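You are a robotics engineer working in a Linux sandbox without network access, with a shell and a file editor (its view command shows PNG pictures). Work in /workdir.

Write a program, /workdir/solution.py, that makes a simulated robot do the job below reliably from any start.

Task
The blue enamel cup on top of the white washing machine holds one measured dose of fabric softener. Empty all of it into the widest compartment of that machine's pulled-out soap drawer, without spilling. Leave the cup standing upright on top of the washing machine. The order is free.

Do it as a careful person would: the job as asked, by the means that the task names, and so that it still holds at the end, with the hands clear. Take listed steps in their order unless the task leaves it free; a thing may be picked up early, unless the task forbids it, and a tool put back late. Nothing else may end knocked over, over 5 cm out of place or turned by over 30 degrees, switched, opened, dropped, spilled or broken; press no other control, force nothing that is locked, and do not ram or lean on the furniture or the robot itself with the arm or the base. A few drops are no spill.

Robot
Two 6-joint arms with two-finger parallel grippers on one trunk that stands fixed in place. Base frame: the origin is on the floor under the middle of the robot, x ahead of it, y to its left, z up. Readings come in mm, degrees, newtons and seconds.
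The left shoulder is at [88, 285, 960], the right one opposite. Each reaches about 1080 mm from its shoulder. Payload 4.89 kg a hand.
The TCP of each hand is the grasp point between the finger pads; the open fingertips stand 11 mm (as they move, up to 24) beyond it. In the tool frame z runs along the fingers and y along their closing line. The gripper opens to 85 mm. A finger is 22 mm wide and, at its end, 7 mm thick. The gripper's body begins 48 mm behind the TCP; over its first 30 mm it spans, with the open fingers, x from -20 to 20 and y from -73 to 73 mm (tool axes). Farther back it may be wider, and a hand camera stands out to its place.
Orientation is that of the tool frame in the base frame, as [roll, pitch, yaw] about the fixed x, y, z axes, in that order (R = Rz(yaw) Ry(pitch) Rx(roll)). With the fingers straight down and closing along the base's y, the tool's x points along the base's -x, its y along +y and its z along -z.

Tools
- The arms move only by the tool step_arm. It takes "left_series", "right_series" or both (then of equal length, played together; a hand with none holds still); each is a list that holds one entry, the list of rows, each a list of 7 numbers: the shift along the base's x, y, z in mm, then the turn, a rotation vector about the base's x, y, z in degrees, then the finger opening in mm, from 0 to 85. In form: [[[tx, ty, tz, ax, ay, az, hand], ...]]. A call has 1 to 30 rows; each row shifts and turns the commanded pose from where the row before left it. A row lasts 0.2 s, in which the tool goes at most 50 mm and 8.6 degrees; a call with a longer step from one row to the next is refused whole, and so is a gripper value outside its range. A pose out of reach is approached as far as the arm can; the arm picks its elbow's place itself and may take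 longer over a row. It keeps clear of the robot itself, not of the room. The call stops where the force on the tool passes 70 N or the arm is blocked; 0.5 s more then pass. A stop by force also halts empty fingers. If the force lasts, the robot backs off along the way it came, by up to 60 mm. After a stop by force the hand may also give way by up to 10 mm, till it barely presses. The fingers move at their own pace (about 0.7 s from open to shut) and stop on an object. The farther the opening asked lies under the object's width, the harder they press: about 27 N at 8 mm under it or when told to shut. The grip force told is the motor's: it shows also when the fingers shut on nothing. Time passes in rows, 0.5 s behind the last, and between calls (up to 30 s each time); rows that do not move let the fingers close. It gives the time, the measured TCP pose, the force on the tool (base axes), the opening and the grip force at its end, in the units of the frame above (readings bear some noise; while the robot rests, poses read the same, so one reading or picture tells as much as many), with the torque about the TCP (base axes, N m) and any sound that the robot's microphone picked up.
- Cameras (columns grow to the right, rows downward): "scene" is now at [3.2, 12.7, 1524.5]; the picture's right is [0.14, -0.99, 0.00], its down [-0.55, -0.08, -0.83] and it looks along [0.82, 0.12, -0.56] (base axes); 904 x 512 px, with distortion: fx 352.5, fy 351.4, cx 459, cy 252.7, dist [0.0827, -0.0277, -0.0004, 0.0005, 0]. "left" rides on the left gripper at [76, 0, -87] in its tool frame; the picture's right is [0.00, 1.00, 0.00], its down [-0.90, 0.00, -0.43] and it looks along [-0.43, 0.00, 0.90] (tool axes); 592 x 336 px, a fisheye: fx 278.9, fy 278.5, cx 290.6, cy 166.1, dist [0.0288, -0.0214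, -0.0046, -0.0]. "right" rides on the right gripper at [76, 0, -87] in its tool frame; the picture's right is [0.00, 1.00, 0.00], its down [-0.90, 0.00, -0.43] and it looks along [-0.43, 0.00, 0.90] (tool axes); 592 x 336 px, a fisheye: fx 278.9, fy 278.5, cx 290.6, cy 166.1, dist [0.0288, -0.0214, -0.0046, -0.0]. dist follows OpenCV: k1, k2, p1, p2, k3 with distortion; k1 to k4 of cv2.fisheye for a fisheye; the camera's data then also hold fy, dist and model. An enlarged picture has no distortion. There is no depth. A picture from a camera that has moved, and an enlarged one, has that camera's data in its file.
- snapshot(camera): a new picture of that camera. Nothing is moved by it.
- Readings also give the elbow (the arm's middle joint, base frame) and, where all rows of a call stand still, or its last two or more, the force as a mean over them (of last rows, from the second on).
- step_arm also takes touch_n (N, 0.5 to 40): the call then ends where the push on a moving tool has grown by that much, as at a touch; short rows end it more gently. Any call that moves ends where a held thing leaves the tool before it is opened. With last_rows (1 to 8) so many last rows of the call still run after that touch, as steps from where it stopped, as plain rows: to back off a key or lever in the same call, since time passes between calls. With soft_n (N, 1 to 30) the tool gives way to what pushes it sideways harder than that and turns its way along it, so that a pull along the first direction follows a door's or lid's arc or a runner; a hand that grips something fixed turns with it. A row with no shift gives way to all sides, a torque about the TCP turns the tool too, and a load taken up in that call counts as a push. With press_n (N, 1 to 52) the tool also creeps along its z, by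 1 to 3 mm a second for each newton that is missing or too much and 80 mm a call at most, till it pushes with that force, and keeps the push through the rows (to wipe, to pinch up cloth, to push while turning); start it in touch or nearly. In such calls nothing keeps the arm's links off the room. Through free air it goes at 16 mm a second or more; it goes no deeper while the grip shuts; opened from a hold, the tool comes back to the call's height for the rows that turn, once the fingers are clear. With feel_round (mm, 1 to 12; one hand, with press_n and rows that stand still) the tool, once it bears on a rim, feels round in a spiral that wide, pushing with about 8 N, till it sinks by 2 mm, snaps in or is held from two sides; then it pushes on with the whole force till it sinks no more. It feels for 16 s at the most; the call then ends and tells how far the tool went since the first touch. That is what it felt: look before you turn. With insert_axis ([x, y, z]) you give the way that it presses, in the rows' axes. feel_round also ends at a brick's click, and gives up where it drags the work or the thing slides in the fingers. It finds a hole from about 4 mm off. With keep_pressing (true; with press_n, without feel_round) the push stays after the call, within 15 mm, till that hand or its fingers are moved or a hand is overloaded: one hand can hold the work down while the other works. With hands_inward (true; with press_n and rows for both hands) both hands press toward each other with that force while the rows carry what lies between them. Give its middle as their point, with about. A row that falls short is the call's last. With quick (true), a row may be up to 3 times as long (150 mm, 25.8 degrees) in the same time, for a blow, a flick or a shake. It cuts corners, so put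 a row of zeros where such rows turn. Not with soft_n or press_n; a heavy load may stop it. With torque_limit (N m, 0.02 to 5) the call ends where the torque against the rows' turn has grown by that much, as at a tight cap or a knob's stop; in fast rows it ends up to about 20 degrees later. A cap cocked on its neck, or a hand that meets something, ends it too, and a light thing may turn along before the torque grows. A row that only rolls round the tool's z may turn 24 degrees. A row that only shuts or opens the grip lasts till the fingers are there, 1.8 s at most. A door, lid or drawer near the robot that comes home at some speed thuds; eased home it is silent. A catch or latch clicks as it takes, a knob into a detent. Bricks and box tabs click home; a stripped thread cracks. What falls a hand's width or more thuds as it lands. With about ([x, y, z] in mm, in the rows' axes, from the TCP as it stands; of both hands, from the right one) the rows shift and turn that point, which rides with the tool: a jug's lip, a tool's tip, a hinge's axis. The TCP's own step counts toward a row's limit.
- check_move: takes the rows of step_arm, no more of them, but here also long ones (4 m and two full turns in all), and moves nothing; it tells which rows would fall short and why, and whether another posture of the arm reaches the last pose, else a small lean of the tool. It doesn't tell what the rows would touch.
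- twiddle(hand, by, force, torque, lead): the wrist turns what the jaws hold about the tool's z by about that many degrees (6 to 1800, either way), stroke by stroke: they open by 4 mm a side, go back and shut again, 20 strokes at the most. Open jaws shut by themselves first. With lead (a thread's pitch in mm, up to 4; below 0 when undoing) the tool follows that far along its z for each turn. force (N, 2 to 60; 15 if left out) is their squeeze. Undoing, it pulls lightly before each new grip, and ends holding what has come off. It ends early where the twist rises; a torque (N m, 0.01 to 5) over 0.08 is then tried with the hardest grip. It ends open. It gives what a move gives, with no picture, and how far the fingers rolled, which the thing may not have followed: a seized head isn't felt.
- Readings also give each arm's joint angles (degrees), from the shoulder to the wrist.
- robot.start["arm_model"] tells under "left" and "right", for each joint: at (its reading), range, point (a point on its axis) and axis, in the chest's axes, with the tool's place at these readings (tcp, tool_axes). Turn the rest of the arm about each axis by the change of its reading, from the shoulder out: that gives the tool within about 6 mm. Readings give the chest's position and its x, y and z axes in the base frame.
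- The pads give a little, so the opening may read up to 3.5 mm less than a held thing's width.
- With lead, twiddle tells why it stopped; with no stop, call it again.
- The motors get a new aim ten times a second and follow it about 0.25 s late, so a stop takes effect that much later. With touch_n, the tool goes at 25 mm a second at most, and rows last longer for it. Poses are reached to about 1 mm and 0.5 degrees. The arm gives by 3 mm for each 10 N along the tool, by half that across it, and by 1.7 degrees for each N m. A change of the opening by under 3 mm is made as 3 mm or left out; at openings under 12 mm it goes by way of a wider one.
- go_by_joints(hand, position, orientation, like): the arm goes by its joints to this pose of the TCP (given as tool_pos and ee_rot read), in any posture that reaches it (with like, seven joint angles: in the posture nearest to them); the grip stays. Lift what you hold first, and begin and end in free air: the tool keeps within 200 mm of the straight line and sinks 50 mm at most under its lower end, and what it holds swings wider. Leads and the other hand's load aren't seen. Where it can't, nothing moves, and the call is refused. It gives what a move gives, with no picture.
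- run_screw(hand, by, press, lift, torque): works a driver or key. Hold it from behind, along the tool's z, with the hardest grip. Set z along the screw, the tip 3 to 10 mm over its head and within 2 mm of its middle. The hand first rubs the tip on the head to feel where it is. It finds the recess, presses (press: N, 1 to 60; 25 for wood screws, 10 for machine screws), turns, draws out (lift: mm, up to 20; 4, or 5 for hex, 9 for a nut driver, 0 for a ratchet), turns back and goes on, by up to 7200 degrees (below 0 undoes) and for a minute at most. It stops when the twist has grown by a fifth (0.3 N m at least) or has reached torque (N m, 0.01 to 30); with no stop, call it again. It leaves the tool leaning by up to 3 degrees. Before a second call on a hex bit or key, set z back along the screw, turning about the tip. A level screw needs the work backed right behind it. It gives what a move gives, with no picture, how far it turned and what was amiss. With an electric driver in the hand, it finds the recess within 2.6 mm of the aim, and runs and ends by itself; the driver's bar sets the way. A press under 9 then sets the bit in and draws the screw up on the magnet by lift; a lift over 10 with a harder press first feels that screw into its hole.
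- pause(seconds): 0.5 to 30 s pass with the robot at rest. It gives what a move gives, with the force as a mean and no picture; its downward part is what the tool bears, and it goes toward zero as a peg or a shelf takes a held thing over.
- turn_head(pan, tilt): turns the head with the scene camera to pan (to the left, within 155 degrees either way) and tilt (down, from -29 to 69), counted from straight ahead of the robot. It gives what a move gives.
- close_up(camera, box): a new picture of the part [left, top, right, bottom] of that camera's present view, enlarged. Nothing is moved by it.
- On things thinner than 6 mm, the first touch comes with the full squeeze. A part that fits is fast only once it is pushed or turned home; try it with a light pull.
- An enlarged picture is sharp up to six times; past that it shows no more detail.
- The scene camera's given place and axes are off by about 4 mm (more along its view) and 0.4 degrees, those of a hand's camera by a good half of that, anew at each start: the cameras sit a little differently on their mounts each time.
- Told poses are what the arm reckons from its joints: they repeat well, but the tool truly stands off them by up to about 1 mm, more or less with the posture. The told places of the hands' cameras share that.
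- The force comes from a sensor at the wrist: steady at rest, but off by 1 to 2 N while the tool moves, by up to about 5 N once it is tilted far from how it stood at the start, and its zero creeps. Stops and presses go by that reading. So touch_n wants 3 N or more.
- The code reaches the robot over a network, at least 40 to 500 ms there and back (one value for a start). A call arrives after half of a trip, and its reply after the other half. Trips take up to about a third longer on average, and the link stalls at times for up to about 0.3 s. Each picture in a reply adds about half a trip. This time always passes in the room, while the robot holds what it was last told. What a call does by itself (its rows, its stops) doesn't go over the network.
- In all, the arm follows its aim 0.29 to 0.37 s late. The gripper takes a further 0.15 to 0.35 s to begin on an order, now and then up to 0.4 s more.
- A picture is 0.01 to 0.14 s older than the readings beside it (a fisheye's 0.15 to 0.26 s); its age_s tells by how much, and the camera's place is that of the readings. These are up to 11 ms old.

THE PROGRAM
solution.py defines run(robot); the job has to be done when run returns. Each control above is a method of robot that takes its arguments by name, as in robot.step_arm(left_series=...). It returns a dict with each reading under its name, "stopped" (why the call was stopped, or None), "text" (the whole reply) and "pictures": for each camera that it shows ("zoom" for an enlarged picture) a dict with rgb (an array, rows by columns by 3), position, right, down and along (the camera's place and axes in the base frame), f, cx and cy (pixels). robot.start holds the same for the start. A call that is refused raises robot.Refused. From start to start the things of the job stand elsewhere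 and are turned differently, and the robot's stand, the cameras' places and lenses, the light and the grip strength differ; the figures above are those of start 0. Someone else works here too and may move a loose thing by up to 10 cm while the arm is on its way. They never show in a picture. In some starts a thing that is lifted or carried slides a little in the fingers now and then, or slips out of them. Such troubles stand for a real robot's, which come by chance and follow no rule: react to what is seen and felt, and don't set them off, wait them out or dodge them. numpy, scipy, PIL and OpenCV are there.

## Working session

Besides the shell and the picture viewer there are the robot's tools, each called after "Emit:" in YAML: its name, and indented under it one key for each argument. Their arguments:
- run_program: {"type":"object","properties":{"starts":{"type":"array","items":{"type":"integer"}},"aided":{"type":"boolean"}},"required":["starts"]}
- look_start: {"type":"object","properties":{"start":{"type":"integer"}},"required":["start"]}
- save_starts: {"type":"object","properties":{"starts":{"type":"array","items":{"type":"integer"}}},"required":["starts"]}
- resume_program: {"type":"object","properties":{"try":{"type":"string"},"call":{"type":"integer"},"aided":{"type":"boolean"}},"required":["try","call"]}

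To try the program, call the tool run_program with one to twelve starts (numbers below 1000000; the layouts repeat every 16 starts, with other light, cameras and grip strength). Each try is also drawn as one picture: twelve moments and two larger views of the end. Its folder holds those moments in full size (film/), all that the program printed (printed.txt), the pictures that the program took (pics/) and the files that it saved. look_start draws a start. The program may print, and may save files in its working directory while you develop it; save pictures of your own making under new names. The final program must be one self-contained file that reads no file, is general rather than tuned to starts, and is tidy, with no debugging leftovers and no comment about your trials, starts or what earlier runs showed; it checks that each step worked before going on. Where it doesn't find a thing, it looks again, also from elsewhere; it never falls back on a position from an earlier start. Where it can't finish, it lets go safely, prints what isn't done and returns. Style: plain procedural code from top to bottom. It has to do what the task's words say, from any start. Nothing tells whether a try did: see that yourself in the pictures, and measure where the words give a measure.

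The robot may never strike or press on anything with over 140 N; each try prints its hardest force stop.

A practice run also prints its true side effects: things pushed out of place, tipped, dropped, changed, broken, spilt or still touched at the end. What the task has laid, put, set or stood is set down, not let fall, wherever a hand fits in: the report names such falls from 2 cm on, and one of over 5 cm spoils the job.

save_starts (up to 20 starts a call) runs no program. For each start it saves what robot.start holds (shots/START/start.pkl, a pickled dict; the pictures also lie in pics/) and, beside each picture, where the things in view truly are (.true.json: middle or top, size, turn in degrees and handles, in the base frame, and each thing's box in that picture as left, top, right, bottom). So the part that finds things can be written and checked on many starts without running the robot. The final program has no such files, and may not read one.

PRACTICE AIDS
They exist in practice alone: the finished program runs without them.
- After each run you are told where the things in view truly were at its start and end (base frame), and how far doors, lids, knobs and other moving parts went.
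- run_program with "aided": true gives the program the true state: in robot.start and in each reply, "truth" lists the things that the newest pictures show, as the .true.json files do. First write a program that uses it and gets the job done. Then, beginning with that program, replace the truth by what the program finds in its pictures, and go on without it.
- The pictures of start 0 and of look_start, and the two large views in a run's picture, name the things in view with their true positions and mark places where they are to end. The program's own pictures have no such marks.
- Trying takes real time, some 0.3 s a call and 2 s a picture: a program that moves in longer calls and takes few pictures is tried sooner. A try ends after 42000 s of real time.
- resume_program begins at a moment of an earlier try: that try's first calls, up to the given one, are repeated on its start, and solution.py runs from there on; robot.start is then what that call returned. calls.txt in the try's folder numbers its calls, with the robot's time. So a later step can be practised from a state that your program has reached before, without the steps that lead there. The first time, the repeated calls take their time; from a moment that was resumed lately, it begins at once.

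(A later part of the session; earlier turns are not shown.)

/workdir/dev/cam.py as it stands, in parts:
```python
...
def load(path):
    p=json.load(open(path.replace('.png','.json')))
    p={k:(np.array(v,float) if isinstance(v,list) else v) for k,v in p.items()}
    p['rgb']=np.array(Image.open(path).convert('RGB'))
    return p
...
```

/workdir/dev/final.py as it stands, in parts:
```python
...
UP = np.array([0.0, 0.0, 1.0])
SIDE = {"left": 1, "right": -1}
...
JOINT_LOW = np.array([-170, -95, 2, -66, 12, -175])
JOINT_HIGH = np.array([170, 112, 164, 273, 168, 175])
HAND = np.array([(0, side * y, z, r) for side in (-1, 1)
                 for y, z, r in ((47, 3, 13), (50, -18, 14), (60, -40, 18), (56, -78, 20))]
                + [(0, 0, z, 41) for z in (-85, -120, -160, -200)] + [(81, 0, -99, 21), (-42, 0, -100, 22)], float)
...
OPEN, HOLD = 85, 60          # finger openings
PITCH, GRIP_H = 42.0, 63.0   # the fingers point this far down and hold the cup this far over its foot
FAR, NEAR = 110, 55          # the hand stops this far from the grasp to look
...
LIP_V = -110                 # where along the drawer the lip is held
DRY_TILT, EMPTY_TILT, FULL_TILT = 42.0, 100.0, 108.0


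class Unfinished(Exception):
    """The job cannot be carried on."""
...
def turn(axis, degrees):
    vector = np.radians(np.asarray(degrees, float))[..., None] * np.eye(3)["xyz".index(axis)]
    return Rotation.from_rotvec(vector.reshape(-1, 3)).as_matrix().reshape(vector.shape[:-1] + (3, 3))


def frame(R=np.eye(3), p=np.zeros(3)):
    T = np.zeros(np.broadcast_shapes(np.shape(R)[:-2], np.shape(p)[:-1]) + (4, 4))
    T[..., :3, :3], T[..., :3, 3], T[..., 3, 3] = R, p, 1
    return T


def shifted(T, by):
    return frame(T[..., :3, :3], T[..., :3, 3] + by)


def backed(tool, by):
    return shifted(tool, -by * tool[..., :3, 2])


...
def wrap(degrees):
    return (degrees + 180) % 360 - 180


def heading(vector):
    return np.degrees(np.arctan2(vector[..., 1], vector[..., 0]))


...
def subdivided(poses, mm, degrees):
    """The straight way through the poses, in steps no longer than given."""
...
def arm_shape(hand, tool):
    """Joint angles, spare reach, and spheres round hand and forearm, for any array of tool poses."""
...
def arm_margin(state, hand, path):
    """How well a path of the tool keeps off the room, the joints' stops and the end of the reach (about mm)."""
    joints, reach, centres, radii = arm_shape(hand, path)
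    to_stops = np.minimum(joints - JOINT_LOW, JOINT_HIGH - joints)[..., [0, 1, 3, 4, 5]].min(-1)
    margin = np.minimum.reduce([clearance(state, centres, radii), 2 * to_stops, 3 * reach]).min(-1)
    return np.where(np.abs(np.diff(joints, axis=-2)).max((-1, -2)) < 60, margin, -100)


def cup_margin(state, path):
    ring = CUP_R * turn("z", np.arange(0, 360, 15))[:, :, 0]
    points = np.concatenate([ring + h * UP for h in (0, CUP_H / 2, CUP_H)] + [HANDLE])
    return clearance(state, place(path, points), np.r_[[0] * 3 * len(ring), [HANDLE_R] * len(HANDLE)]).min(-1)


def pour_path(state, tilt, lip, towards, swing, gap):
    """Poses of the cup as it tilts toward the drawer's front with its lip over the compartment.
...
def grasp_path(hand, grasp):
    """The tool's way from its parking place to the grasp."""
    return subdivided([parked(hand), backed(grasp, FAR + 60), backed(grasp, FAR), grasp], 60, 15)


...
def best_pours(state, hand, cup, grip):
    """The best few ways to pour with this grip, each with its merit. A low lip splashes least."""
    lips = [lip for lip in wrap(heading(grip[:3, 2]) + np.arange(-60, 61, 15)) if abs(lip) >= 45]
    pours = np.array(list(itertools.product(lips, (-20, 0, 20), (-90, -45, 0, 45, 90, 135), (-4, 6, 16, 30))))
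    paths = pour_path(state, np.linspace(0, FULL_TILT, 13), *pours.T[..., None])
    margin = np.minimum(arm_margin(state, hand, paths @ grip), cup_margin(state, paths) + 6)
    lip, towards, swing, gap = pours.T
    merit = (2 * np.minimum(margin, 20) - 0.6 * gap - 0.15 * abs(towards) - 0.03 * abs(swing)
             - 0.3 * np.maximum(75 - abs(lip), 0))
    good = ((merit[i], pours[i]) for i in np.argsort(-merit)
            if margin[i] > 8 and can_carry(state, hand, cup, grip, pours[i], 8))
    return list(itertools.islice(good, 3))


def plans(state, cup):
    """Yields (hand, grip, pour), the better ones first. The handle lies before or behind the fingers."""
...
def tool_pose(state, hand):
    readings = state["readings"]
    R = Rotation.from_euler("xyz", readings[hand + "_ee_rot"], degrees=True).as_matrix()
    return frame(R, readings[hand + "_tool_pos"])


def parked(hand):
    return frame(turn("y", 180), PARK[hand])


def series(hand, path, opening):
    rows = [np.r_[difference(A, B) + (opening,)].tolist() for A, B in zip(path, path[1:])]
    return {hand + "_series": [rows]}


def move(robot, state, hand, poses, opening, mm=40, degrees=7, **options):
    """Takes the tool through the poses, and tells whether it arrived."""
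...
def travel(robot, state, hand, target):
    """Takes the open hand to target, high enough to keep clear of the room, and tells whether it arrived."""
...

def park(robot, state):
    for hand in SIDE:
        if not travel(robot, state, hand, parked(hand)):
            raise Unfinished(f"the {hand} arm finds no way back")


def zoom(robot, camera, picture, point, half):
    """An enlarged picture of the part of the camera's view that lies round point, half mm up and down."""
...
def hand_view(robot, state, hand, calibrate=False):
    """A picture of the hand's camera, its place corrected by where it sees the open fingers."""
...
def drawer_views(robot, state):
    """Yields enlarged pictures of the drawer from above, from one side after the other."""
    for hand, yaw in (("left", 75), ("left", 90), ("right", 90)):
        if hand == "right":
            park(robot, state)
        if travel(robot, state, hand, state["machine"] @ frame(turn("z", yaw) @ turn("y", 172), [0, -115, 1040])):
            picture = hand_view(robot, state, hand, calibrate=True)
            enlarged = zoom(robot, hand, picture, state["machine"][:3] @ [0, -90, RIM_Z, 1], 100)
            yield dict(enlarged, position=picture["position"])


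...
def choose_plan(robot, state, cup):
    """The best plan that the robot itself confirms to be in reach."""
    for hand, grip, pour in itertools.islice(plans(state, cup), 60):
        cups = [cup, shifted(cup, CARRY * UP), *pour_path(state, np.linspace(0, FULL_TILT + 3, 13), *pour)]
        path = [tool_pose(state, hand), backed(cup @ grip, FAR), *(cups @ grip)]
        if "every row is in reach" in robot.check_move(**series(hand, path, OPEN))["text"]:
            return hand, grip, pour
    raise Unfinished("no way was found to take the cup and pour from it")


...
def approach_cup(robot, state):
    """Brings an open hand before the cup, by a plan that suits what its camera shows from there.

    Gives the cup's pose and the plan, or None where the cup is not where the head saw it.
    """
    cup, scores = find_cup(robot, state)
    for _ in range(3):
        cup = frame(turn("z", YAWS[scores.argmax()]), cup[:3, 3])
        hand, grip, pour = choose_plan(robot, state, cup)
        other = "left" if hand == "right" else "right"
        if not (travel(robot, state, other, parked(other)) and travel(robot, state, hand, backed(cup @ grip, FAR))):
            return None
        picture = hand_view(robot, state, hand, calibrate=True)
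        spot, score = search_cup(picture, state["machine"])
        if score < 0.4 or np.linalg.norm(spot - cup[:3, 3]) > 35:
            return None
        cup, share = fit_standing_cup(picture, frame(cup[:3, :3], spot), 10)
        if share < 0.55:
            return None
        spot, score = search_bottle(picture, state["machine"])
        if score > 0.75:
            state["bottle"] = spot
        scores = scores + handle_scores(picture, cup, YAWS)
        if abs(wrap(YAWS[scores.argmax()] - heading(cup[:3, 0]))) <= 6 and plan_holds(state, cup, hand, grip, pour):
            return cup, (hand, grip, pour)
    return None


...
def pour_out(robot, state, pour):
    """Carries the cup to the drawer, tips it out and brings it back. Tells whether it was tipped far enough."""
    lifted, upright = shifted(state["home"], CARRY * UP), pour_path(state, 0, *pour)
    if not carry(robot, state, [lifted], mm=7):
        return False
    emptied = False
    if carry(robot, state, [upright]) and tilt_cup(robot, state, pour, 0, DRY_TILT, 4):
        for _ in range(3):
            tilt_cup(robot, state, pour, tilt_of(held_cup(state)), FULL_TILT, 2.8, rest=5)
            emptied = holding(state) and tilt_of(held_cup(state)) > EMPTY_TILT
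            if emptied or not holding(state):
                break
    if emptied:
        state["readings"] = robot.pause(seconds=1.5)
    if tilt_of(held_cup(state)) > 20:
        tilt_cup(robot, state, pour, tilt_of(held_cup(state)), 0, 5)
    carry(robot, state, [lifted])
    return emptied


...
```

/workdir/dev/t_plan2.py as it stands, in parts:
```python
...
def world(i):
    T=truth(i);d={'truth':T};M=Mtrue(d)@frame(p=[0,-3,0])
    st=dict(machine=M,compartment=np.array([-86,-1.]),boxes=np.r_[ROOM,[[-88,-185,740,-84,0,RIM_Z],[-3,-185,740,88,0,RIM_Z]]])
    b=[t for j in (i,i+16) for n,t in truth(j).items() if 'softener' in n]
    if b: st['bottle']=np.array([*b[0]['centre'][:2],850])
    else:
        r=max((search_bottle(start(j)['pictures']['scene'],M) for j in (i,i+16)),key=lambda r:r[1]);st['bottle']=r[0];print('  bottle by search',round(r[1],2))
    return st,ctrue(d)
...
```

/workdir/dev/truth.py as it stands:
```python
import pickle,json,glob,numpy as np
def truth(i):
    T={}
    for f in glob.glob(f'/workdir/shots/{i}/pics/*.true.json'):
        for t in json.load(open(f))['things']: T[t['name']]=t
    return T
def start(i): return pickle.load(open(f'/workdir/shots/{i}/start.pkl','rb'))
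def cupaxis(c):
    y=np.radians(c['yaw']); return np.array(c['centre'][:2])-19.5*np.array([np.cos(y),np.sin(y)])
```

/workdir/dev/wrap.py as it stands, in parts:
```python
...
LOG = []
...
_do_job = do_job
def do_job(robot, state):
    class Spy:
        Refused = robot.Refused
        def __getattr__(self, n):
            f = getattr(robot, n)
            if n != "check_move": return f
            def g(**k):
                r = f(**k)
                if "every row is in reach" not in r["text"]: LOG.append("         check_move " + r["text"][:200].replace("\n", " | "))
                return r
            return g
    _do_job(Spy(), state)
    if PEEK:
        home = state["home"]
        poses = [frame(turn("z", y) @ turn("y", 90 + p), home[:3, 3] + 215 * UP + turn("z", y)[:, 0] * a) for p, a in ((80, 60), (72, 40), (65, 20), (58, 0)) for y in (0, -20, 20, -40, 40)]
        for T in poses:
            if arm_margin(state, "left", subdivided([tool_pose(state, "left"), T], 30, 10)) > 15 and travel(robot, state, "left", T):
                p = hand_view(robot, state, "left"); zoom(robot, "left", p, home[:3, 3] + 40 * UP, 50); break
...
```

View /workdir/pics/m.png

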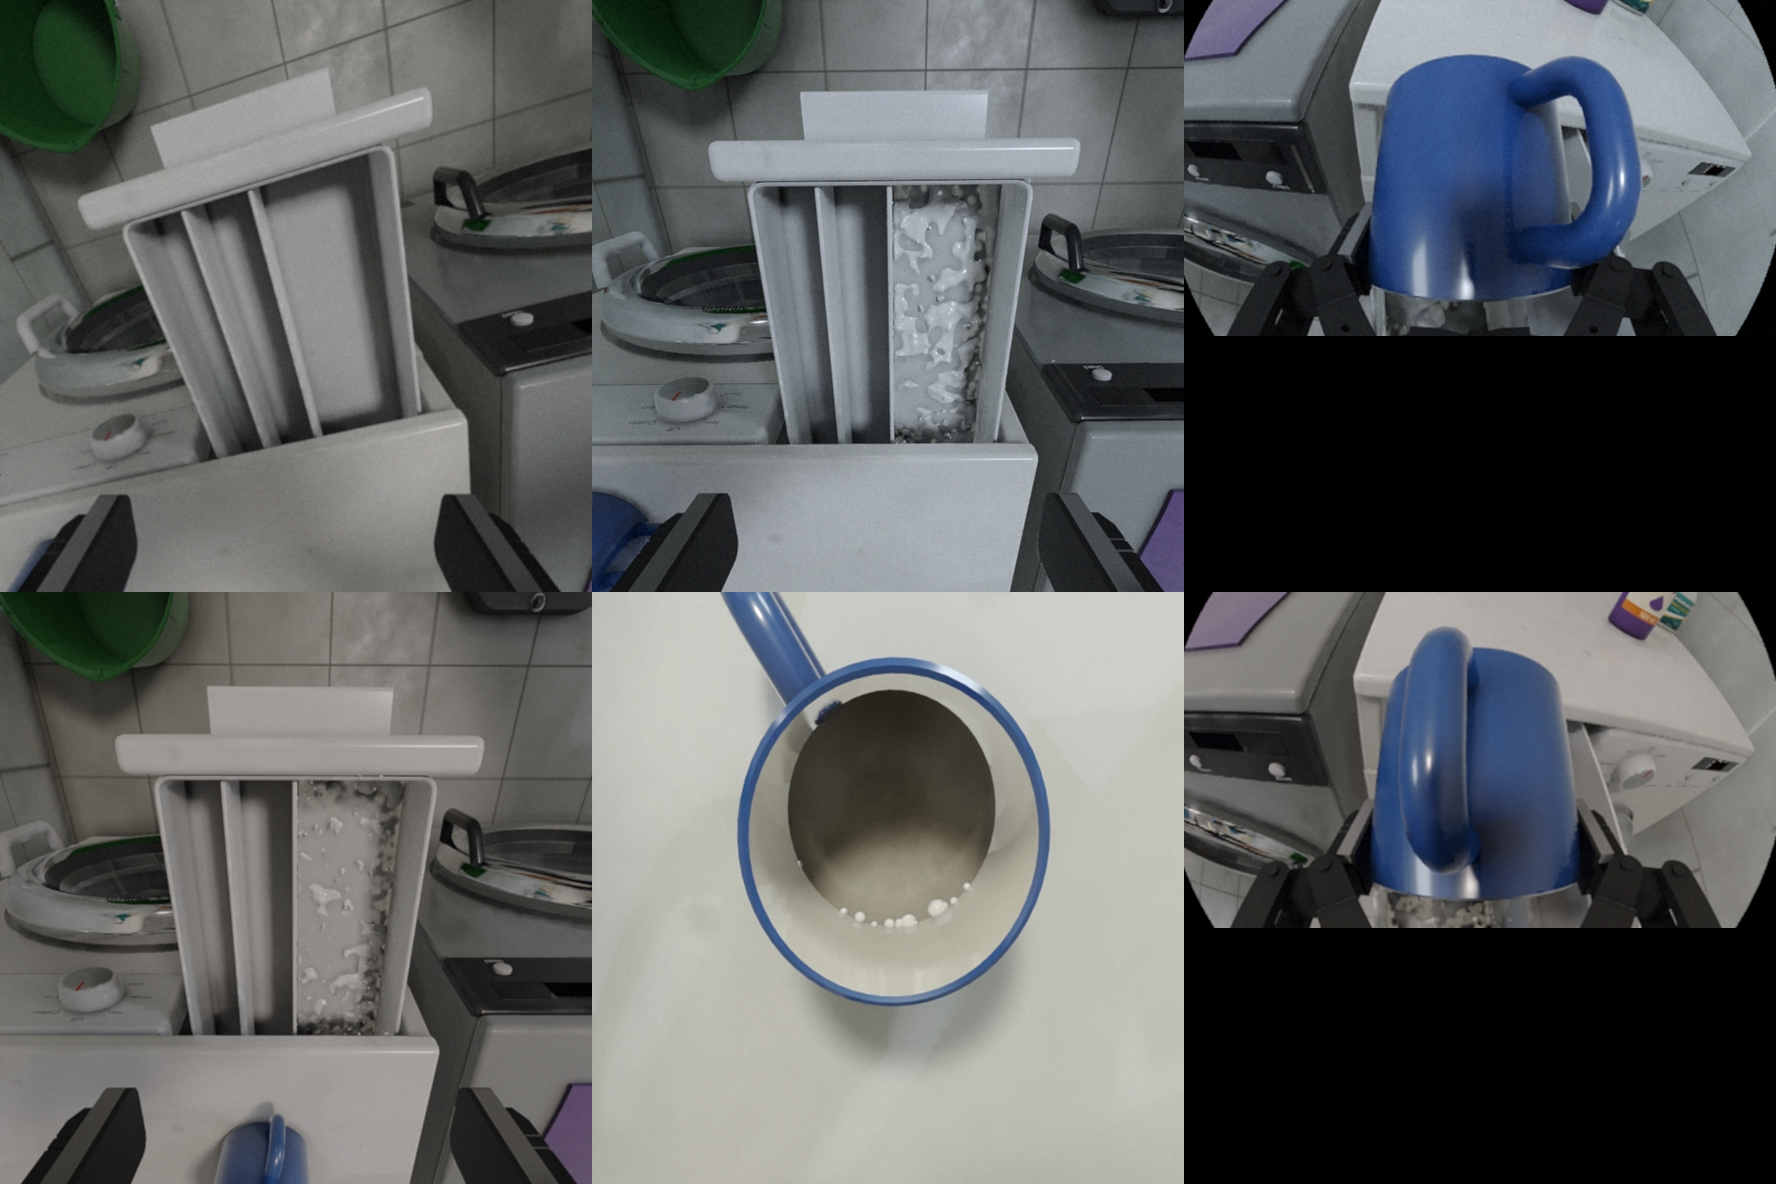

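```bash
cd /workdir; cat dev/t_plan2.py; cat dev/d1.py | head -40; cat runs/012_start72/calls.txt | tr '\n' ';'
```

```text
from t_all import *
from truth import truth,start
def world(i):
    T=truth(i);d={'truth':T};M=Mtrue(d)@frame(p=[0,-3,0])
    st=dict(machine=M,compartment=np.array([-86,-1.]),boxes=np.r_[ROOM,[[-88,-185,740,-84,0,RIM_Z],[-3,-185,740,88,0,RIM_Z]]])
    b=[t for j in (i,i+16) for n,t in truth(j).items() if 'softener' in n]
    if b: st['bottle']=np.array([*b[0]['centre'][:2],850])
    else:
        r=max((search_bottle(start(j)['pictures']['scene'],M) for j in (i,i+16)),key=lambda r:r[1]);st['bottle']=r[0];print('  bottle by search',round(r[1],2))
    return st,ctrue(d)
if __name__=='__main__':
  for i in range(16):
    st,C=world(i);t=time.process_time()
    P=list(itertools.islice(plans(st,C),1));t=time.process_time()-t
    L=np.linalg.inv(st['machine'])
    if not P: print(i,'NONE');continue
    h,g,p=P[0]
    path=pour_path(st,np.linspace(0,FULL_TILT,13),*p)
    print(i,'cup',(L@C)[:2,3],'bot',(L@[*st['bottle'],1])[:2],h,'head %.0f appr %.0f aside %.0f'%(heading((C@g)[:3,2]),heading(g[:3,2]),wrap(p[0]-heading(g[:3,2]))),p,'m %.0f %.0f %.0f'%(arm_margin(st,h,grasp_path(h,C@g)),arm_margin(st,h,path@g),cup_margin(st,path)),f'{t:.1f}s',
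      'survey %.0f'%arm_margin(st,'left',subdivided([parked('left'),st['machine']@frame(turn('z',75)@turn('y',172),[0,-115,1040])],30,10)))
import pickle,glob,sys,numpy as np
from PIL import Image,ImageDraw
def data(s): return pickle.load(open(glob.glob(f'/workdir/runs/010_start{s}/data.pkl')[0],'rb'))
SS=[32,33,34,36,38,39,42,44,45,46]
def sheet(ims,out,cols,w):
    ims=[Image.fromarray(i) if isinstance(i,np.ndarray) else i for i in ims]
    ims=[i.resize((w,int(i.height*w/i.width)),Image.LANCZOS) for i in ims]
    rows=[ims[i:i+cols] for i in range(0,len(ims),cols)]
    M=Image.new('RGB',(cols*w,sum(max(i.height for i in r) for r in rows)));y=0
    for r in rows:
        for j,i in enumerate(r): M.paste(i,(j*w,y))
        y+=max(i.height for i in r)
    M.save(out)
if __name__=='__main__':
    D=[data(s) for s in SS]
    sheet([d['wide']['rgb'] for d in D[:6]],'../pics/a.png',2,904)
    sheet([d['cup']['rgb'] for d in D],'../pics/b.png',3,600)
    print({k:(v if k!='rgb' else v.shape) for k,v in D[0]['wide'].items()})
    print({k:(v if k!='rgb' else v.shape) for k,v in D[0]['near'].items()})
    for k,t in D[0]['truth'].items(): print(t)
1 1.9 s step_arm;2 4.5 s step_arm;3 5.8 s turn_head;4 5.8 s snapshot;5 5.9 s close_up;6 12.6 s step_arm;7 12.7 s snapshot;8 12.8 s close_up;9 18.8 s step_arm;10 19.8 s turn_head;11 19.9 s snapshot;12 20.0 s close_up;13 20.3 s close_up;14 27.4 s check_move;15 32.1 s step_arm;16 32.2 s snapshot;17 33.9 s step_arm;18 34.0 s snapshot;19 37.0 s step_arm;20 37.0 s snapshot;21 39.0 s step_arm;22 39.0 s snapshot;23 40.7 s step_arm;24 40.8 s snapshot;25 44.0 s step_arm;26 44.1 s snapshot;27 49.7 s step_arm;28 49.7 s snapshot;29 56.8 s step_arm;30 56.9 s snapshot;31 59.4 s pause;32 66.1 s step_arm;33 67.0 s step_arm;34 67.0 s snapshot;35 70.1 s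 step_arm;36 70.2 s snapshot;37 71.7 s step_arm;38 71.8 s snapshot;39 74.1 s step_arm;40 74.2 s snapshot;41 76.1 s step_arm;42 78.8 s step_arm;43 78.8 s snapshot;44 82.0 s step_arm;45 83.2 s step_arm;46 86.3 s step_arm;47 91.0 s step_arm;48 95.0 s step_arm;49 95.0 s snapshot;50 95.1 s close_up;51 99.5 s step_arm;52 99.6 s snapshot;53 99.7 s close_up;54 104.1 s step_arm;55 108.0 s step_arm;
```

```bash
cd /workdir/dev; cat > t_drain.py <<'E'
from t_plan2 import *
for i in range(16):
    st,C=world(i)
    h,g,p=next(plans(st,C))
    out=[]
    for T in (108,115,120,125,130,140):
        tl=np.linspace(100,T,6)
        r=[]
        for rise in (0,1.0):
            path=pour_path(st,tl,*p); path=shifted(path,(rise*np.maximum(tl-108,0))[:,None]*UP)
            r.append('%.0f/%.0f'%(arm_margin(st,h,path@g),cup_margin(st,path)))
        out.append('%d: %s'%(T,' '.join(r)))
    J=arm_shape(h,pour_path(st,np.array([108.,125]),*p)@g)[0]
    print(i,h,'%.0f'%heading(g[:3,2]),p,' | '.join(out),J.round().astype(int).tolist())
E
python t_drain.py 2>&1 | grep -v bottle
```

```text
0 left 165 [165.   0.   0.  -4.] 108: 26/16 26/16 | 115: 17/16 23/16 | 120: 10/16 13/16 | 125: 2/16 3/16 | 130: -6/16 -6/16 | 140: -100/16 -100/16 [[38, 54, 75, 142, 149, -104], [41, 61, 73, 153, 166, -109]]
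1 left 165 [165.   0.   0.  -4.] 108: 26/16 26/16 | 115: 17/16 24/16 | 120: 10/16 14/16 | 125: 2/16 4/16 | 130: -6/16 -6/16 | 140: -100/16 -100/16 [[37, 49, 86, 149, 149, -105], [40, 57, 84, 160, 166, -110]]
2 left -150 [-150.    0.    0.   -4.] 108: 26/16 26/16 | 115: 17/16 24/16 | 120: 10/16 14/16 | 125: 2/16 4/16 | 130: -6/16 -6/16 | 140: -100/16 -100/16 [[37, 45, 96, 155, 149, -106], [40, 53, 94, 168, 166, -111]]
3 left 165 [165.   0.   0.  -4.] 108: 26/16 26/16 | 115: 17/16 24/16 | 120: 10/16 14/16 | 125: 2/16 4/16 | 130: -6/16 -6/16 | 140: -100/16 -100/16 [[37, 45, 96, 155, 149, -106], [40, 53, 94, 168, 166, -111]]
4 left -35 [-65. -20.   0.  16.] 108: 24/26 24/26 | 115: 24/26 24/26 | 120: 24/26 24/26 | 125: 17/26 24/26 | 130: 10/26 24/26 | 140: -5/26 20/26 [[26, 53, 95, 211, 115, -137], [29, 61, 90, 232, 122, -150]]
5 left 35 [65. 20.  0. 16.] 108: 24/27 24/27 | 115: 24/27 24/27 | 120: 24/27 24/27 | 125: 17/27 24/27 | 130: 10/27 24/27 | 140: -39/27 -41/27 [[35, 59, 50, 58, 140, -63], [37, 70, 32, 27, 145, -36]]
6 left 45 [60.  0.  0.  6.] 108: 24/16 24/16 | 115: 21/16 21/16 | 120: 12/16 12/16 | 125: 3/16 3/16 | 130: -4/16 -4/16 | 140: -100/16 -100/16 [[37, 50, 76, 117, 151, -96], [40, 54, 73, 98, 166, -73]]
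7 left -150 [-150.    0.    0.   -4.] 108: 26/16 26/16 | 115: 17/16 24/16 | 120: 10/16 16/16 | 125: 2/16 7/16 | 130: -17/16 -4/16 | 140: -100/16 -100/16 [[34, 55, 75, 149, 148, -111], [37, 64, 71, 167, 165, -122]]
8 right 175 [160.   0.  90.   6.] 108: 24/23 24/23 | 115: 22/23 22/23 | 120: 18/23 20/23 | 125: 11/23 17/23 | 130: 3/23 14/23 | 140: -12/23 9/23 [[30, 48, 105, 215, 88, 162], [28, 56, 105, 239, 85, 166]]
9 left 180 [-180.    0.    0.   -4.] 108: 26/16 26/16 | 115: 17/16 24/16 | 120: 10/16 14/16 | 125: 2/16 4/16 | 130: -6/16 -6/16 | 140: -100/16 -100/16 [[37, 49, 86, 149, 149, -105], [40, 57, 84, 160, 166, -110]]
10 left -165 [-165.    0.    0.   -4.] 108: 26/16 26/16 | 115: 17/16 24/16 | 120: 10/16 14/16 | 125: 2/16 4/16 | 130: -6/16 -6/16 | 140: -100/16 -100/16 [[37, 49, 86, 149, 149, -105], [40, 57, 84, 160, 166, -110]]
11 left 35 [65. 20.  0. 16.] 108: 24/27 24/27 | 115: 24/27 24/27 | 120: 24/27 24/27 | 125: 17/27 24/27 | 130: 10/27 24/27 | 140: -43/27 -45/27 [[31, 59, 51, 61, 142, -66], [33, 70, 33, 29, 149, -38]]
12 left -150 [-150.    0.    0.   -4.] 108: 26/16 26/16 | 115: 17/16 24/16 | 120: 10/16 14/16 | 125: 2/16 4/16 | 130: -6/16 -6/16 | 140: -100/16 -100/16 [[37, 49, 86, 149, 149, -105], [40, 57, 84, 160, 166, -110]]
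13 left -35 [-65. -20.   0.  16.] 108: 24/26 24/26 | 115: 24/26 24/26 | 120: 24/26 24/26 | 125: 17/26 24/26 | 130: 10/26 24/26 | 140: -5/26 19/26 [[30, 49, 105, 217, 118, -135], [33, 58, 100, 238, 125, -150]]
14 left 35 [65. 20.  0. 16.] 108: 24/27 24/27 | 115: 24/27 24/27 | 120: -14/27 -18/27 | 125: -58/27 -62/27 | 130: -103/27 -107/27 | 140: -191/27 -193/27 [[35, 69, 29, 46, 139, -62], [37, 86, 0, 10, 145, -36]]
15 left 165 [165.   0.   0.  -4.] 108: 26/16 26/16 | 115: 17/16 24/16 | 120: 10/16 14/16 | 125: 2/16 4/16 | 130: -6/16 -6/16 | 140: -100/16 -100/16 [[37, 45, 96, 155, 149, -106], [40, 53, 94, 168, 166, -111]]
```

```bash
cd /workdir; cat > dev/self_run.py <<'E'


def run(robot):
    import pickle
    state = {"readings": robot.start, "camera offset": {hand: np.zeros(3) for hand in SIDE}, "pours": 0}
    for hand in SIDE:
        move(robot, state, hand, [parked(hand)], OPEN)
    out = []
    state["compartment"] = np.array([-86, -1.])
    tilts = np.r_[0, 20, 40, 60, 75, np.arange(84, 136, 3)]
    for xy in ((786, 87), (700, 160), (760, 0), (850, 160)):
        state["machine"] = frame(turn("z", -45), [*xy, 0])
        grip = frame(turn("y", 90 + PITCH), GRIP_H * UP)
        for hand in SIDE:
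            for aside in range(-60, 61, 15):
                for towards in (-20, 0, 20):
                    tools = pour_path(state, tilts, aside, towards, 0 if hand == "left" else 90, 6) @ grip
                    text = robot.check_move(**series(hand, [tool_pose(state, hand), *tools], OPEN))["text"]
                    out.append((xy, hand, aside, towards, tilts, tools, text))
    pickle.dump(out, open("self.pkl", "wb"))
E
cat dev/final.py dev/self_run.py > solution.py
```

```text
(no output)
```

Emit:
run_program:
  starts: [58]
  aided: true

```text
start 58: the program ran to its end; ended at 45 s after 218 calls; force stops 0; side effects: none; picture: runs/013_start58/film.png
truly, at the start (base frame, mm): enamel cup middle [988.0, -24.0, 890.0], turned 149.0 degrees; washing machine soap drawer middle [701.0, 2.0, 770.0], slid to 200.0 (shut 0.0, open 200.0); washing machine top top [1114.0, 152.0, 850.0], turned -45.0 degrees; tumble dryer power button middle [561.0, 278.0, 760.0], slid to -0.0 (shut 0.0, open 2.0); tumble dryer start button middle [635.0, 204.0, 760.0], slid to -0.0 (shut 0.0, open 2.0); tumble dryer program dial middle [446.0, 382.0, 776.0], turned to 0.0 degrees (shut 0.0, open 315.0)
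truly, at the end (base frame, mm): enamel cup middle [988.0, -24.0, 890.0], turned 149.0 degrees; washing machine soap drawer middle [701.0, 2.0, 770.0], slid to 200.0 (shut 0.0, open 200.0); washing machine top top [1114.0, 152.0, 850.0], turned -45.0 degrees; face cloth middle [511.0, 622.0, 853.0], its own corners [[329.0, 608.0, 853.0], [517.0, 445.0, 853.0], [685.0, 634.0, 853.0], [496.0, 797.0, 853.0]], 100% lying open; tumble dryer program dial middle [446.0, 382.0, 776.0], turned to 0.0 degrees (shut 0.0, open 315.0); tumble dryer water tank middle [375.0, 570.0, 768.0], slid to 0.0 (shut 0.0, open 200.0); hand towel middle [670.0, -702.0, 1094.0], its own corners [[763.0, -595.0, 977.0], [565.0, -782.0, 981.0], [580.0, -803.0, 978.0], [778.0, -617.0, 982.0]], 15% lying open
truly, parts that move: washing machine soap drawer slides from 0 (shut) to 200 (open) mm: 200 at the start, 200 to 200 on the way, 200 at the end; tumble dryer power button slides from 0 (shut) to 2 (open) mm: -0 at the start, -0 to -0 on the way, -0 at the end; tumble dryer start button slides from 0 (shut) to 2 (open) mm: -0 at the start, -0 to -0 on the way, -0 at the end; tumble dryer program dial turns from 0 (shut) to 315 (open) degrees: 0 at the start, 0 to 0 on the way, 0 at the end; tumble dryer water tank slides from 0 (shut) to 200 (open) mm: 0 at the start, 0 to 0 on the way, 0 at the end
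```

```bash
cd /workdir/dev; cat > t_self.py <<'E'
import pickle,re,collections
from final import *
out=pickle.load(open('../runs/013_start58/self.pkl','rb'))
why=collections.Counter()
for xy,hand,aside,towards,tilts,tools,text in out:
    m=re.search(r'\(row (\d+): ([^;]*)',text)
    if m: why[m.group(2)]+=1
    if xy==(786,87):
        if m:
            r=int(m.group(1))-1;J,reach,_,_=arm_shape(hand,tools[r])
            print(hand,aside,towards,'fails at',tilts[r],m.group(2)[:30],J.round().astype(int),int(reach))
        else: print(hand,aside,towards,'ok',arm_shape(hand,tools[-1])[0].round().astype(int))
print(why)
E
python t_self.py
```

```text
left -60 -20 ok [  25   69   96  268   98 -143]
left -60 0 ok [  34   72   85  262  127 -150]
left -60 20 fails at 114 the arm would meet the robot's [  38   67   81  230  153 -120] 196
left -45 -20 ok [  29   66   97  259  112 -152]
left -45 0 ok [  37   70   82  252  140 -157]
left -45 20 fails at 108 the arm would meet the robot's [ 38  57  89 195 154 -97] 235
left -30 -20 ok [  34   65   94  250  127 -160]
left -30 0 fails at 132 the arm would meet the robot's [  39   68   81  235  152 -155] 193
left -30 20 fails at 111 the arm would meet the robot's [ 38  53  87 164 157 -86] 226
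left -15 -20 ok [  37   65   89  241  141 -167]
left -15 0 fails at 114 the arm would meet the robot's [  38   53   91  182  151 -117] 245
left -15 20 fails at 123 the arm would meet the robot's [ 40  53  77 116 166 -62] 179
left 0 -20 ok [  39   67   82  232  154 -174]
left 0 0 fails at 108 the arm would meet the robot's [  37   48   86  148  149 -105] 220
left 0 20 ok [ 41  69  40  30 164 -11]
left 15 -20 fails at 0 joint 3 at its end (1 is at th [  13   76    0   30   73 -164] -23
left 15 0 fails at 111 the arm would meet the robot's [ 38  51  76 116 154 -93] 173
left 15 20 ok [ 40  88   0   3 154 -15]
left 30 -20 fails at 0 joint 3 at its end (1 is at th [  16   76    0   29   82 -173] -46
left 30 0 ok [ 41  76  28  10 163 -17]
left 30 20 fails at 123 joint 3 at its end (1 is at th [ 37  86   0  14 144 -40] -12
left 45 -20 fails at 0 joint 3 at its end (1 is at th [ 19  76   0  28  91 179] -57
left 45 0 fails at 0 joint 3 at its end (1 is at th [  14   76    0   29   79 -170] -28
left 45 20 fails at 102 joint 3 at its end (1 is at th [ 33  84   0  25 133 -70] -12
left 60 -20 fails at 0 joint 3 at its end (1 is at th [ 22  76   0  29 100 171] -57
left 60 0 fails at 0 joint 3 at its end (1 is at th [  17   76    0   28   88 -178] -43
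left 60 20 fails at 0 joint 3 at its end (1 is at th [  13   75    0   29   77 -168] -7
right -60 -20 ok [ 42  79  62 253 146 122]
right -60 0 ok [ 36  73  81 258 121 134]
right -60 20 ok [ 27  71  90 263  93 141]
right -45 -20 ok [ 40  72  78 248 137 144]
right -45 0 ok [ 32  68  91 255 109 148]
right -45 20 ok [ 22  67  96 258  79 151]
right -30 -20 ok [ 37  67  89 246 124 159]
right -30 0 ok [ 28  64  98 253  95 159]
right -30 20 ok [ 18  64  98 253  65 160]
right -15 -20 ok [ 33  63  96 247 109 170]
right -15 0 ok [ 23  62 101 251  79 169]
right -15 20 ok [ 13  63  98 248  50 168]
right 0 -20 fails at 20 joint 3 at its end (1 is at th [ 34  74   0  51 107 145] -17
right 0 0 fails at 135 joint 6 at its end (1 is at th [ 17  61 101 249  63 178] 296
right 0 20 ok [ 10  63  94 242  35 176]
right 15 -20 fails at 20 joint 3 at its end (1 is at th [ 31  74   0  46  98 154] -40
right 15 0 fails at 20 joint 3 at its end (1 is at th [ 34  74   0  49 106 139] -15
right 15 20 fails at 135 joint 6 at its end (1 is at th [   8   66   87  237   22 -174] 224
right 30 -20 fails at 0 joint 3 at its end (1 is at th [ 39  77   0  39 122 145] -31
right 30 0 fails at 20 joint 3 at its end (1 is at th [ 32  74   0  43  98 148] -43
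right 30 20 fails at 20 joint 3 at its end (1 is at th [ 35  74   0  46 106 133] -15
right 45 -20 fails at 0 joint 3 at its end (1 is at th [ 37  77   0  34 114 156] -62
right 45 0 fails at 0 joint 3 at its end (1 is at th [ 40  76   0  41 125 141] -5
right 45 20 fails at 20 joint 3 at its end (1 is at th [ 33  74   0  39  99 143] -46
right 60 -20 fails at 0 joint 3 at its end (1 is at th [ 34  77   0  31 105 166] -81
right 60 0 fails at 0 joint 3 at its end (1 is at th [ 38  76   0  35 117 153] -39
right 60 20 fails at 20 joint 3 at its end (1 is at th [ 30  75   0  34  92 151] -67
Counter({'joint 3 at its end (1 is at the shoulder)': 76, "the arm would meet the robot's body": 33, 'joint 6 at its end (1 is at the shoulder)': 18, 'joint 4 at its end (1 is at the shoulder)': 3})
```

```bash
cd /workdir/dev; cat > t_self2.py <<'E'
import pickle,re,collections
from final import *
out=pickle.load(open('../runs/013_start58/self.pkl','rb'))
ok=[];bad=[]
for xy,hand,aside,towards,tilts,tools,text in out:
    m=re.search(r'\(row (\d+): ([^;]*)',text)
    n=int(m.group(1))-1 if m else len(tools)
    for T in tools[:n]: ok.append((hand,T))
    if m and 'body' in m.group(2): bad.append((hand,tools[n]))
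def D(hand,T):
    J,_,c,r=arm_shape(hand,T)
    nh=len(HAND)
    return J,np.linalg.norm(c[:nh,None]-c[None,nh+2:],axis=-1)-r[:nh,None]-46
O=[D(*x) for x in ok];B=[D(*x) for x in bad]
for J,d in B:
    i,j=np.unravel_index(d.argmin(),d.shape);print(J.round().astype(int),'min %.0f'%d.min(),i,j,'cam %.0f'%d[12].min(),d[12].argmin())
print('ok cam',np.sort([d[12].min() for J,d in O])[:30].round())
print('ok all',np.sort([d.min() for J,d in O])[:30].round())
E
python t_self2.py
```

```text
[  38   67   81  230  153 -120] min 7 3 3 cam 32 5
[ 38  57  89 195 154 -97] min 14 3 3 cam 45 3
[  39   68   81  235  152 -155] min 16 11 1 cam 63 5
[ 38  53  87 164 157 -86] min 15 11 1 cam 30 3
[  38   53   91  182  151 -117] min 11 3 3 cam 71 3
[ 40  53  77 116 166 -62] min 4 12 3 cam 4 3
[  37   48   86  148  149 -105] min 16 11 1 cam 56 3
[ 38  51  76 116 154 -93] min 15 11 1 cam 39 3
[  38   61  103  245  152 -120] min 3 12 5 cam 3 5
[  36   65  103  267  139 -157] min 7 10 5 cam 15 6
[  38   52  108  213  156 -102] min 7 3 3 cam 32 4
[  38   60  104  245  151 -149] min 9 3 4 cam 37 5
[ 38  44 108 178 157 -87] min 15 11 1 cam 31 3
[  38   47  111  200  153 -121] min 6 3 3 cam 72 4
[ 40  42 101 133 163 -66] min 7 12 3 cam 7 3
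[  39   58  105  240  153 -168] min 12 10 4 cam 64 5
[  37   40  108  162  152 -107] min 12 3 3 cam 57 3
[  38   44  110  187  153 -140] min 10 3 3 cam 96 3
[ 37  39  99 130 151 -97] min 16 11 1 cam 44 3
[ 33  93   0 -13 129 -29] min -35 12 4 cam -35 4
[ 45  65  79 207 156 -96] min 9 3 3 cam 30 4
[  45   75   69  245  148 -159] min 15 10 4 cam 56 5
[ 45  59  82 177 158 -84] min 13 3 3 cam 29 3
[  45   60   84  198  152 -120] min 7 3 3 cam 73 4
[ 46  57  76 139 164 -69] min 12 12 3 cam 12 3
[  44   53   83  162  152 -103] min 15 3 3 cam 52 3
[  44   56   86  184  151 -136] min 11 3 3 cam 93 3
[ 44  53  75 129 153 -91] min 16 11 1 cam 37 3
[  31   66   79  220  153 -128] min 6 3 3 cam 60 4
[  30   56   86  180  152 -102] min 14 3 3 cam 51 3
[  32   70   74  229  156 -165] min 15 11 1 cam 80 5
[ 31  52  81 148 154 -90] min 15 11 1 cam 35 3
[  30   52   86  165  149 -121] min 13 3 3 cam 76 3
ok cam [-43. -42. -42. -41. -39. -39. -38. -38. -37. -37. -37. -37. -36. -36.
 -36. -36. -34. -34. -34. -34. -33. -33. -31. -31. -31. -31. -31. -31.
 -30. -30.]
ok all [-43. -42. -42. -41. -39. -39. -38. -38. -37. -37. -37. -37. -36. -36.
 -36. -36. -34. -34. -34. -34. -33. -33. -31. -31. -31. -31. -31. -31.
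 -30. -30.]
```

```bash
cd /workdir/dev; sed -i 's/JOINT_HIGH = np.array(\[170, 112, 164, 273, 168, 175\])/JOINT_HIGH = np.array([170, 112, 164, 273, 152, 175])/' final.py; cat > t_drain.py <<'E'
import final,sys
final.FULL_TILT=float(sys.argv[1])
from t_plan2 import *
for i in range(16):
    st,C=world(i);t=time.process_time()
    P=next(plans(st,C),None);t=time.process_time()-t
    if P is None: print(i,'NONE');continue
    h,g,p=P
    out=[]
    for T in (108,115,120,125,130):
        tl=np.linspace(0,T,16)
        path=pour_path(st,tl,*p)
        out.append('%d: %.0f'%(T,arm_margin(st,h,path@g)))
    print(i,h,'appr %.0f aside %.0f'%(heading(g[:3,2]),wrap(p[0]-heading(g[:3,2]))),p,'grasp %.0f cup %.0f'%(arm_margin(st,h,grasp_path(h,C@g)),cup_margin(st,path)),' | '.join(out),'%.1fs'%t)
E
(python t_drain.py 108 > /tmp/a.txt 2>&1 &  python t_drain.py 120 > /tmp/b.txt 2>&1; wait); grep -v bottle /tmp/a.txt /tmp/b.txt -h
```

```text
0 left appr 155 aside -15 [140. -20.   0.  16.] grasp 48 cup 15 108: 30 | 115: 30 | 120: 28 | 125: 21 | 130: 13 7.0s
1 left appr 160 aside 0 [160. -20.   0.  16.] grasp 48 cup 16 108: 27 | 115: 16 | 120: 9 | 125: 3 | 130: -2 7.0s
2 left appr -155 aside -15 [-170.  -20.    0.   16.] grasp 48 cup 16 108: 30 | 115: 30 | 120: 28 | 125: 21 | 130: 13 5.2s
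3 right appr -165 aside -15 [-180.    0.   90.    6.] grasp 48 cup 18 108: 20 | 115: 19 | 120: 18 | 125: 11 | 130: 3 6.5s
4 left appr -35 aside -30 [-65. -20.   0.  16.] grasp 47 cup 16 108: 20 | 115: 20 | 120: 21 | 125: 17 | 130: 10 2.6s
5 left appr 35 aside 30 [65. 20.  0. 16.] grasp 48 cup 16 108: 20 | 115: 19 | 120: 16 | 125: 14 | 130: 10 2.8s
6 left appr 35 aside 30 [65. 20.  0. 16.] grasp 48 cup 16 108: 20 | 115: 20 | 120: -14 | 125: -58 | 130: -103 2.9s
7 left appr -155 aside -15 [-170.    0.    0.    6.] grasp 43 cup 18 108: 18 | 115: 6 | 120: -2 | 125: -9 | 130: -15 7.0s
8 right appr 175 aside -15 [160.   0.  90.   6.] grasp 48 cup 18 108: 20 | 115: 19 | 120: 18 | 125: 11 | 130: 3 6.5s
9 right appr -155 aside 0 [-155.    0.   90.   -4.] grasp 48 cup 13 108: 16 | 115: 11 | 120: 7 | 125: 2 | 130: -6 6.5s
10 left appr -165 aside 0 [-165.  -20.    0.   16.] grasp 48 cup 16 108: 27 | 115: 16 | 120: 9 | 125: 3 | 130: -2 7.0s
11 left appr 35 aside 30 [65. 20.  0. 16.] grasp 43 cup 16 108: 19 | 115: 13 | 120: 9 | 125: 7 | 130: 6 2.8s
12 left appr -155 aside 0 [-155.  -20.    0.   16.] grasp 44 cup 16 108: 27 | 115: 16 | 120: 9 | 125: 3 | 130: -2 5.7s
13 left appr -35 aside -30 [-65. -20.   0.  16.] grasp 48 cup 16 108: 20 | 115: 20 | 120: 21 | 125: 17 | 130: 10 3.1s
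14 left appr 35 aside 30 [65. 20.  0. 16.] grasp 48 cup 16 108: 20 | 115: 20 | 120: -14 | 125: -58 | 130: -103 2.9s
15 right appr -155 aside -15 [-170.    0.   90.    6.] grasp 48 cup 18 108: 20 | 115: 19 | 120: 18 | 125: 11 | 130: 3 6.7s
0 left appr 155 aside -15 [140. -20.   0.  16.] grasp 48 cup 15 108: 30 | 115: 30 | 120: 28 | 125: 21 | 130: 13 6.9s
1 left appr 160 aside -15 [145. -20.   0.  16.] grasp 48 cup 16 108: 30 | 115: 30 | 120: 28 | 125: 21 | 130: 13 7.1s
2 left appr -155 aside -15 [-170.  -20.    0.   16.] grasp 48 cup 16 108: 30 | 115: 30 | 120: 28 | 125: 21 | 130: 13 5.1s
3 right appr -165 aside -15 [-180.    0.   90.    6.] grasp 48 cup 18 108: 20 | 115: 19 | 120: 18 | 125: 11 | 130: 3 6.4s
4 left appr -35 aside -30 [-65. -20.   0.  16.] grasp 47 cup 16 108: 20 | 115: 20 | 120: 21 | 125: 17 | 130: 10 2.6s
5 right appr 35 aside 30 [ 65. -20. -45.  16.] grasp 48 cup 15 108: 19 | 115: 18 | 120: 20 | 125: 17 | 130: 10 2.7s
6 left appr 45 aside 0 [ 45. -20.   0.  30.] grasp 48 cup 15 108: 27 | 115: 16 | 120: 9 | 125: 3 | 130: -2 2.8s
7 left appr -155 aside -15 [-170.  -20.   45.   16.] grasp 43 cup 16 108: 30 | 115: 30 | 120: 28 | 125: 21 | 130: 13 7.0s
8 right appr 175 aside -15 [160.   0.  90.   6.] grasp 48 cup 18 108: 20 | 115: 19 | 120: 18 | 125: 11 | 130: 3 6.4s
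9 right appr -155 aside -15 [-170.    0.   90.    6.] grasp 48 cup 18 108: 20 | 115: 19 | 120: 18 | 125: 11 | 130: 3 6.6s
10 left appr -165 aside -15 [-180.  -20.    0.   16.] grasp 48 cup 16 108: 30 | 115: 30 | 120: 28 | 125: 21 | 130: 13 6.8s
11 left appr 35 aside 30 [65. 20.  0.  6.] grasp 43 cup 8 108: 11 | 115: 10 | 120: 9 | 125: 7 | 130: -0 2.7s
12 left appr -155 aside -15 [-170.  -20.    0.   16.] grasp 44 cup 16 108: 30 | 115: 30 | 120: 28 | 125: 21 | 130: 13 5.7s
13 left appr -35 aside -30 [-65. -20.   0.  16.] grasp 48 cup 16 108: 20 | 115: 20 | 120: 21 | 125: 17 | 130: 10 3.0s
14 left appr -35 aside -30 [-65. -20.   0.  16.] grasp 48 cup 16 108: 20 | 115: 20 | 120: 21 | 125: 17 | 130: 10 2.9s
15 right appr -155 aside -15 [-170.    0.   90.    6.] grasp 48 cup 18 108: 20 | 115: 19 | 120: 18 | 125: 11 | 130: 3 6.7s
```

```bash
cd /workdir; python - <<'E'
s=open('dev/final.py').read()
def rep(a,b):
    global s
    assert s.count(a)==1,(a,s.count(a))
    s=s.replace(a,b)
rep('''def park(robot, state):
    for hand in SIDE:
        if not travel(robot, state, hand, parked(hand)):
            raise Unfinished(f"the {hand} arm finds no way back")
''','''def park(robot, state, but=None):
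    for hand in SIDE:
        if hand != but and not travel(robot, state, hand, parked(hand)):
            raise Unfinished(f"the {hand} arm finds no way back")
''')
rep('''        if hand == "right":
            park(robot, state)
''','''        park(robot, state, but=hand)
''')
rep('''        other = "left" if hand == "right" else "right"
        if not (travel(robot, state, other, parked(other)) and travel(robot, state, hand, backed(cup @ grip, FAR))):
''','''        park(robot, state, but=hand)
        if not travel(robot, state, hand, backed(cup @ grip, FAR)):
''')
rep('np.linspace(0, FULL_TILT + 3, 13)','np.linspace(0, FULL_TILT, 13)')
rep('robot.pause(seconds=1.5)','robot.pause(seconds=DRIP_S)')
rep('''DRY_TILT, EMPTY_TILT, FULL_TILT = 42.0, 100.0, 108.0
''','''DRY_TILT, EMPTY_TILT, FULL_TILT = 42.0, 100.0, 120.0
DRIP_S = 1.5                 # seconds for the last drops
''')
open('dev/final.py','w').write(s)
w=open('dev/wrap.py').read()
i=w.index('    _do_job(Spy(), state)')
w=w[:i]+'''    global FULL_TILT, DRIP_S
    if VARY:
        k = int(robot.start["pictures"]["scene"]["rgb"].sum()) % 4
        FULL_TILT, DRIP_S = ((108.0, 6.0), (120.0, 1.5), (120.0, 6.0), (120.0, 1.5))[k]
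    LOG.append("FULL_TILT %s DRIP %s" % (FULL_TILT, DRIP_S))
    _do_job(Spy(), state)
    if PEEK:
        home = state["home"]
        poses = [frame(turn("z", y) @ turn("y", 90 + p), home[:3, 3] + 215 * UP + turn("z", y)[:, 0] * a) for p, a in ((80, 60), (72, 40), (65, 20), (58, 0), (52, -10)) for y in (0, -20, 20, -40, 40)]
        for hand, T in itertools.product(SIDE, poses):
            if arm_margin(state, hand, subdivided([tool_pose(state, hand), T], 30, 10)) > 15:
                park(robot, state, but=hand)
                if travel(robot, state, hand, T):
                    p = hand_view(robot, state, hand); zoom(robot, hand, p, home[:3, 3] + 40 * UP, 50); break
PEEK = True
VARY = True
'''
w=w.replace('r["text"][:200]','r["text"][:110]')
open('dev/wrap.py','w').write(w)
E
cat dev/final.py dev/wrap.py > solution.py; python -c "import ast;ast.parse(open('solution.py').read())"; grep -n "152" solution.py
```

```text
45:JOINT_HIGH = np.array([170, 112, 164, 273, 152, 175])
```

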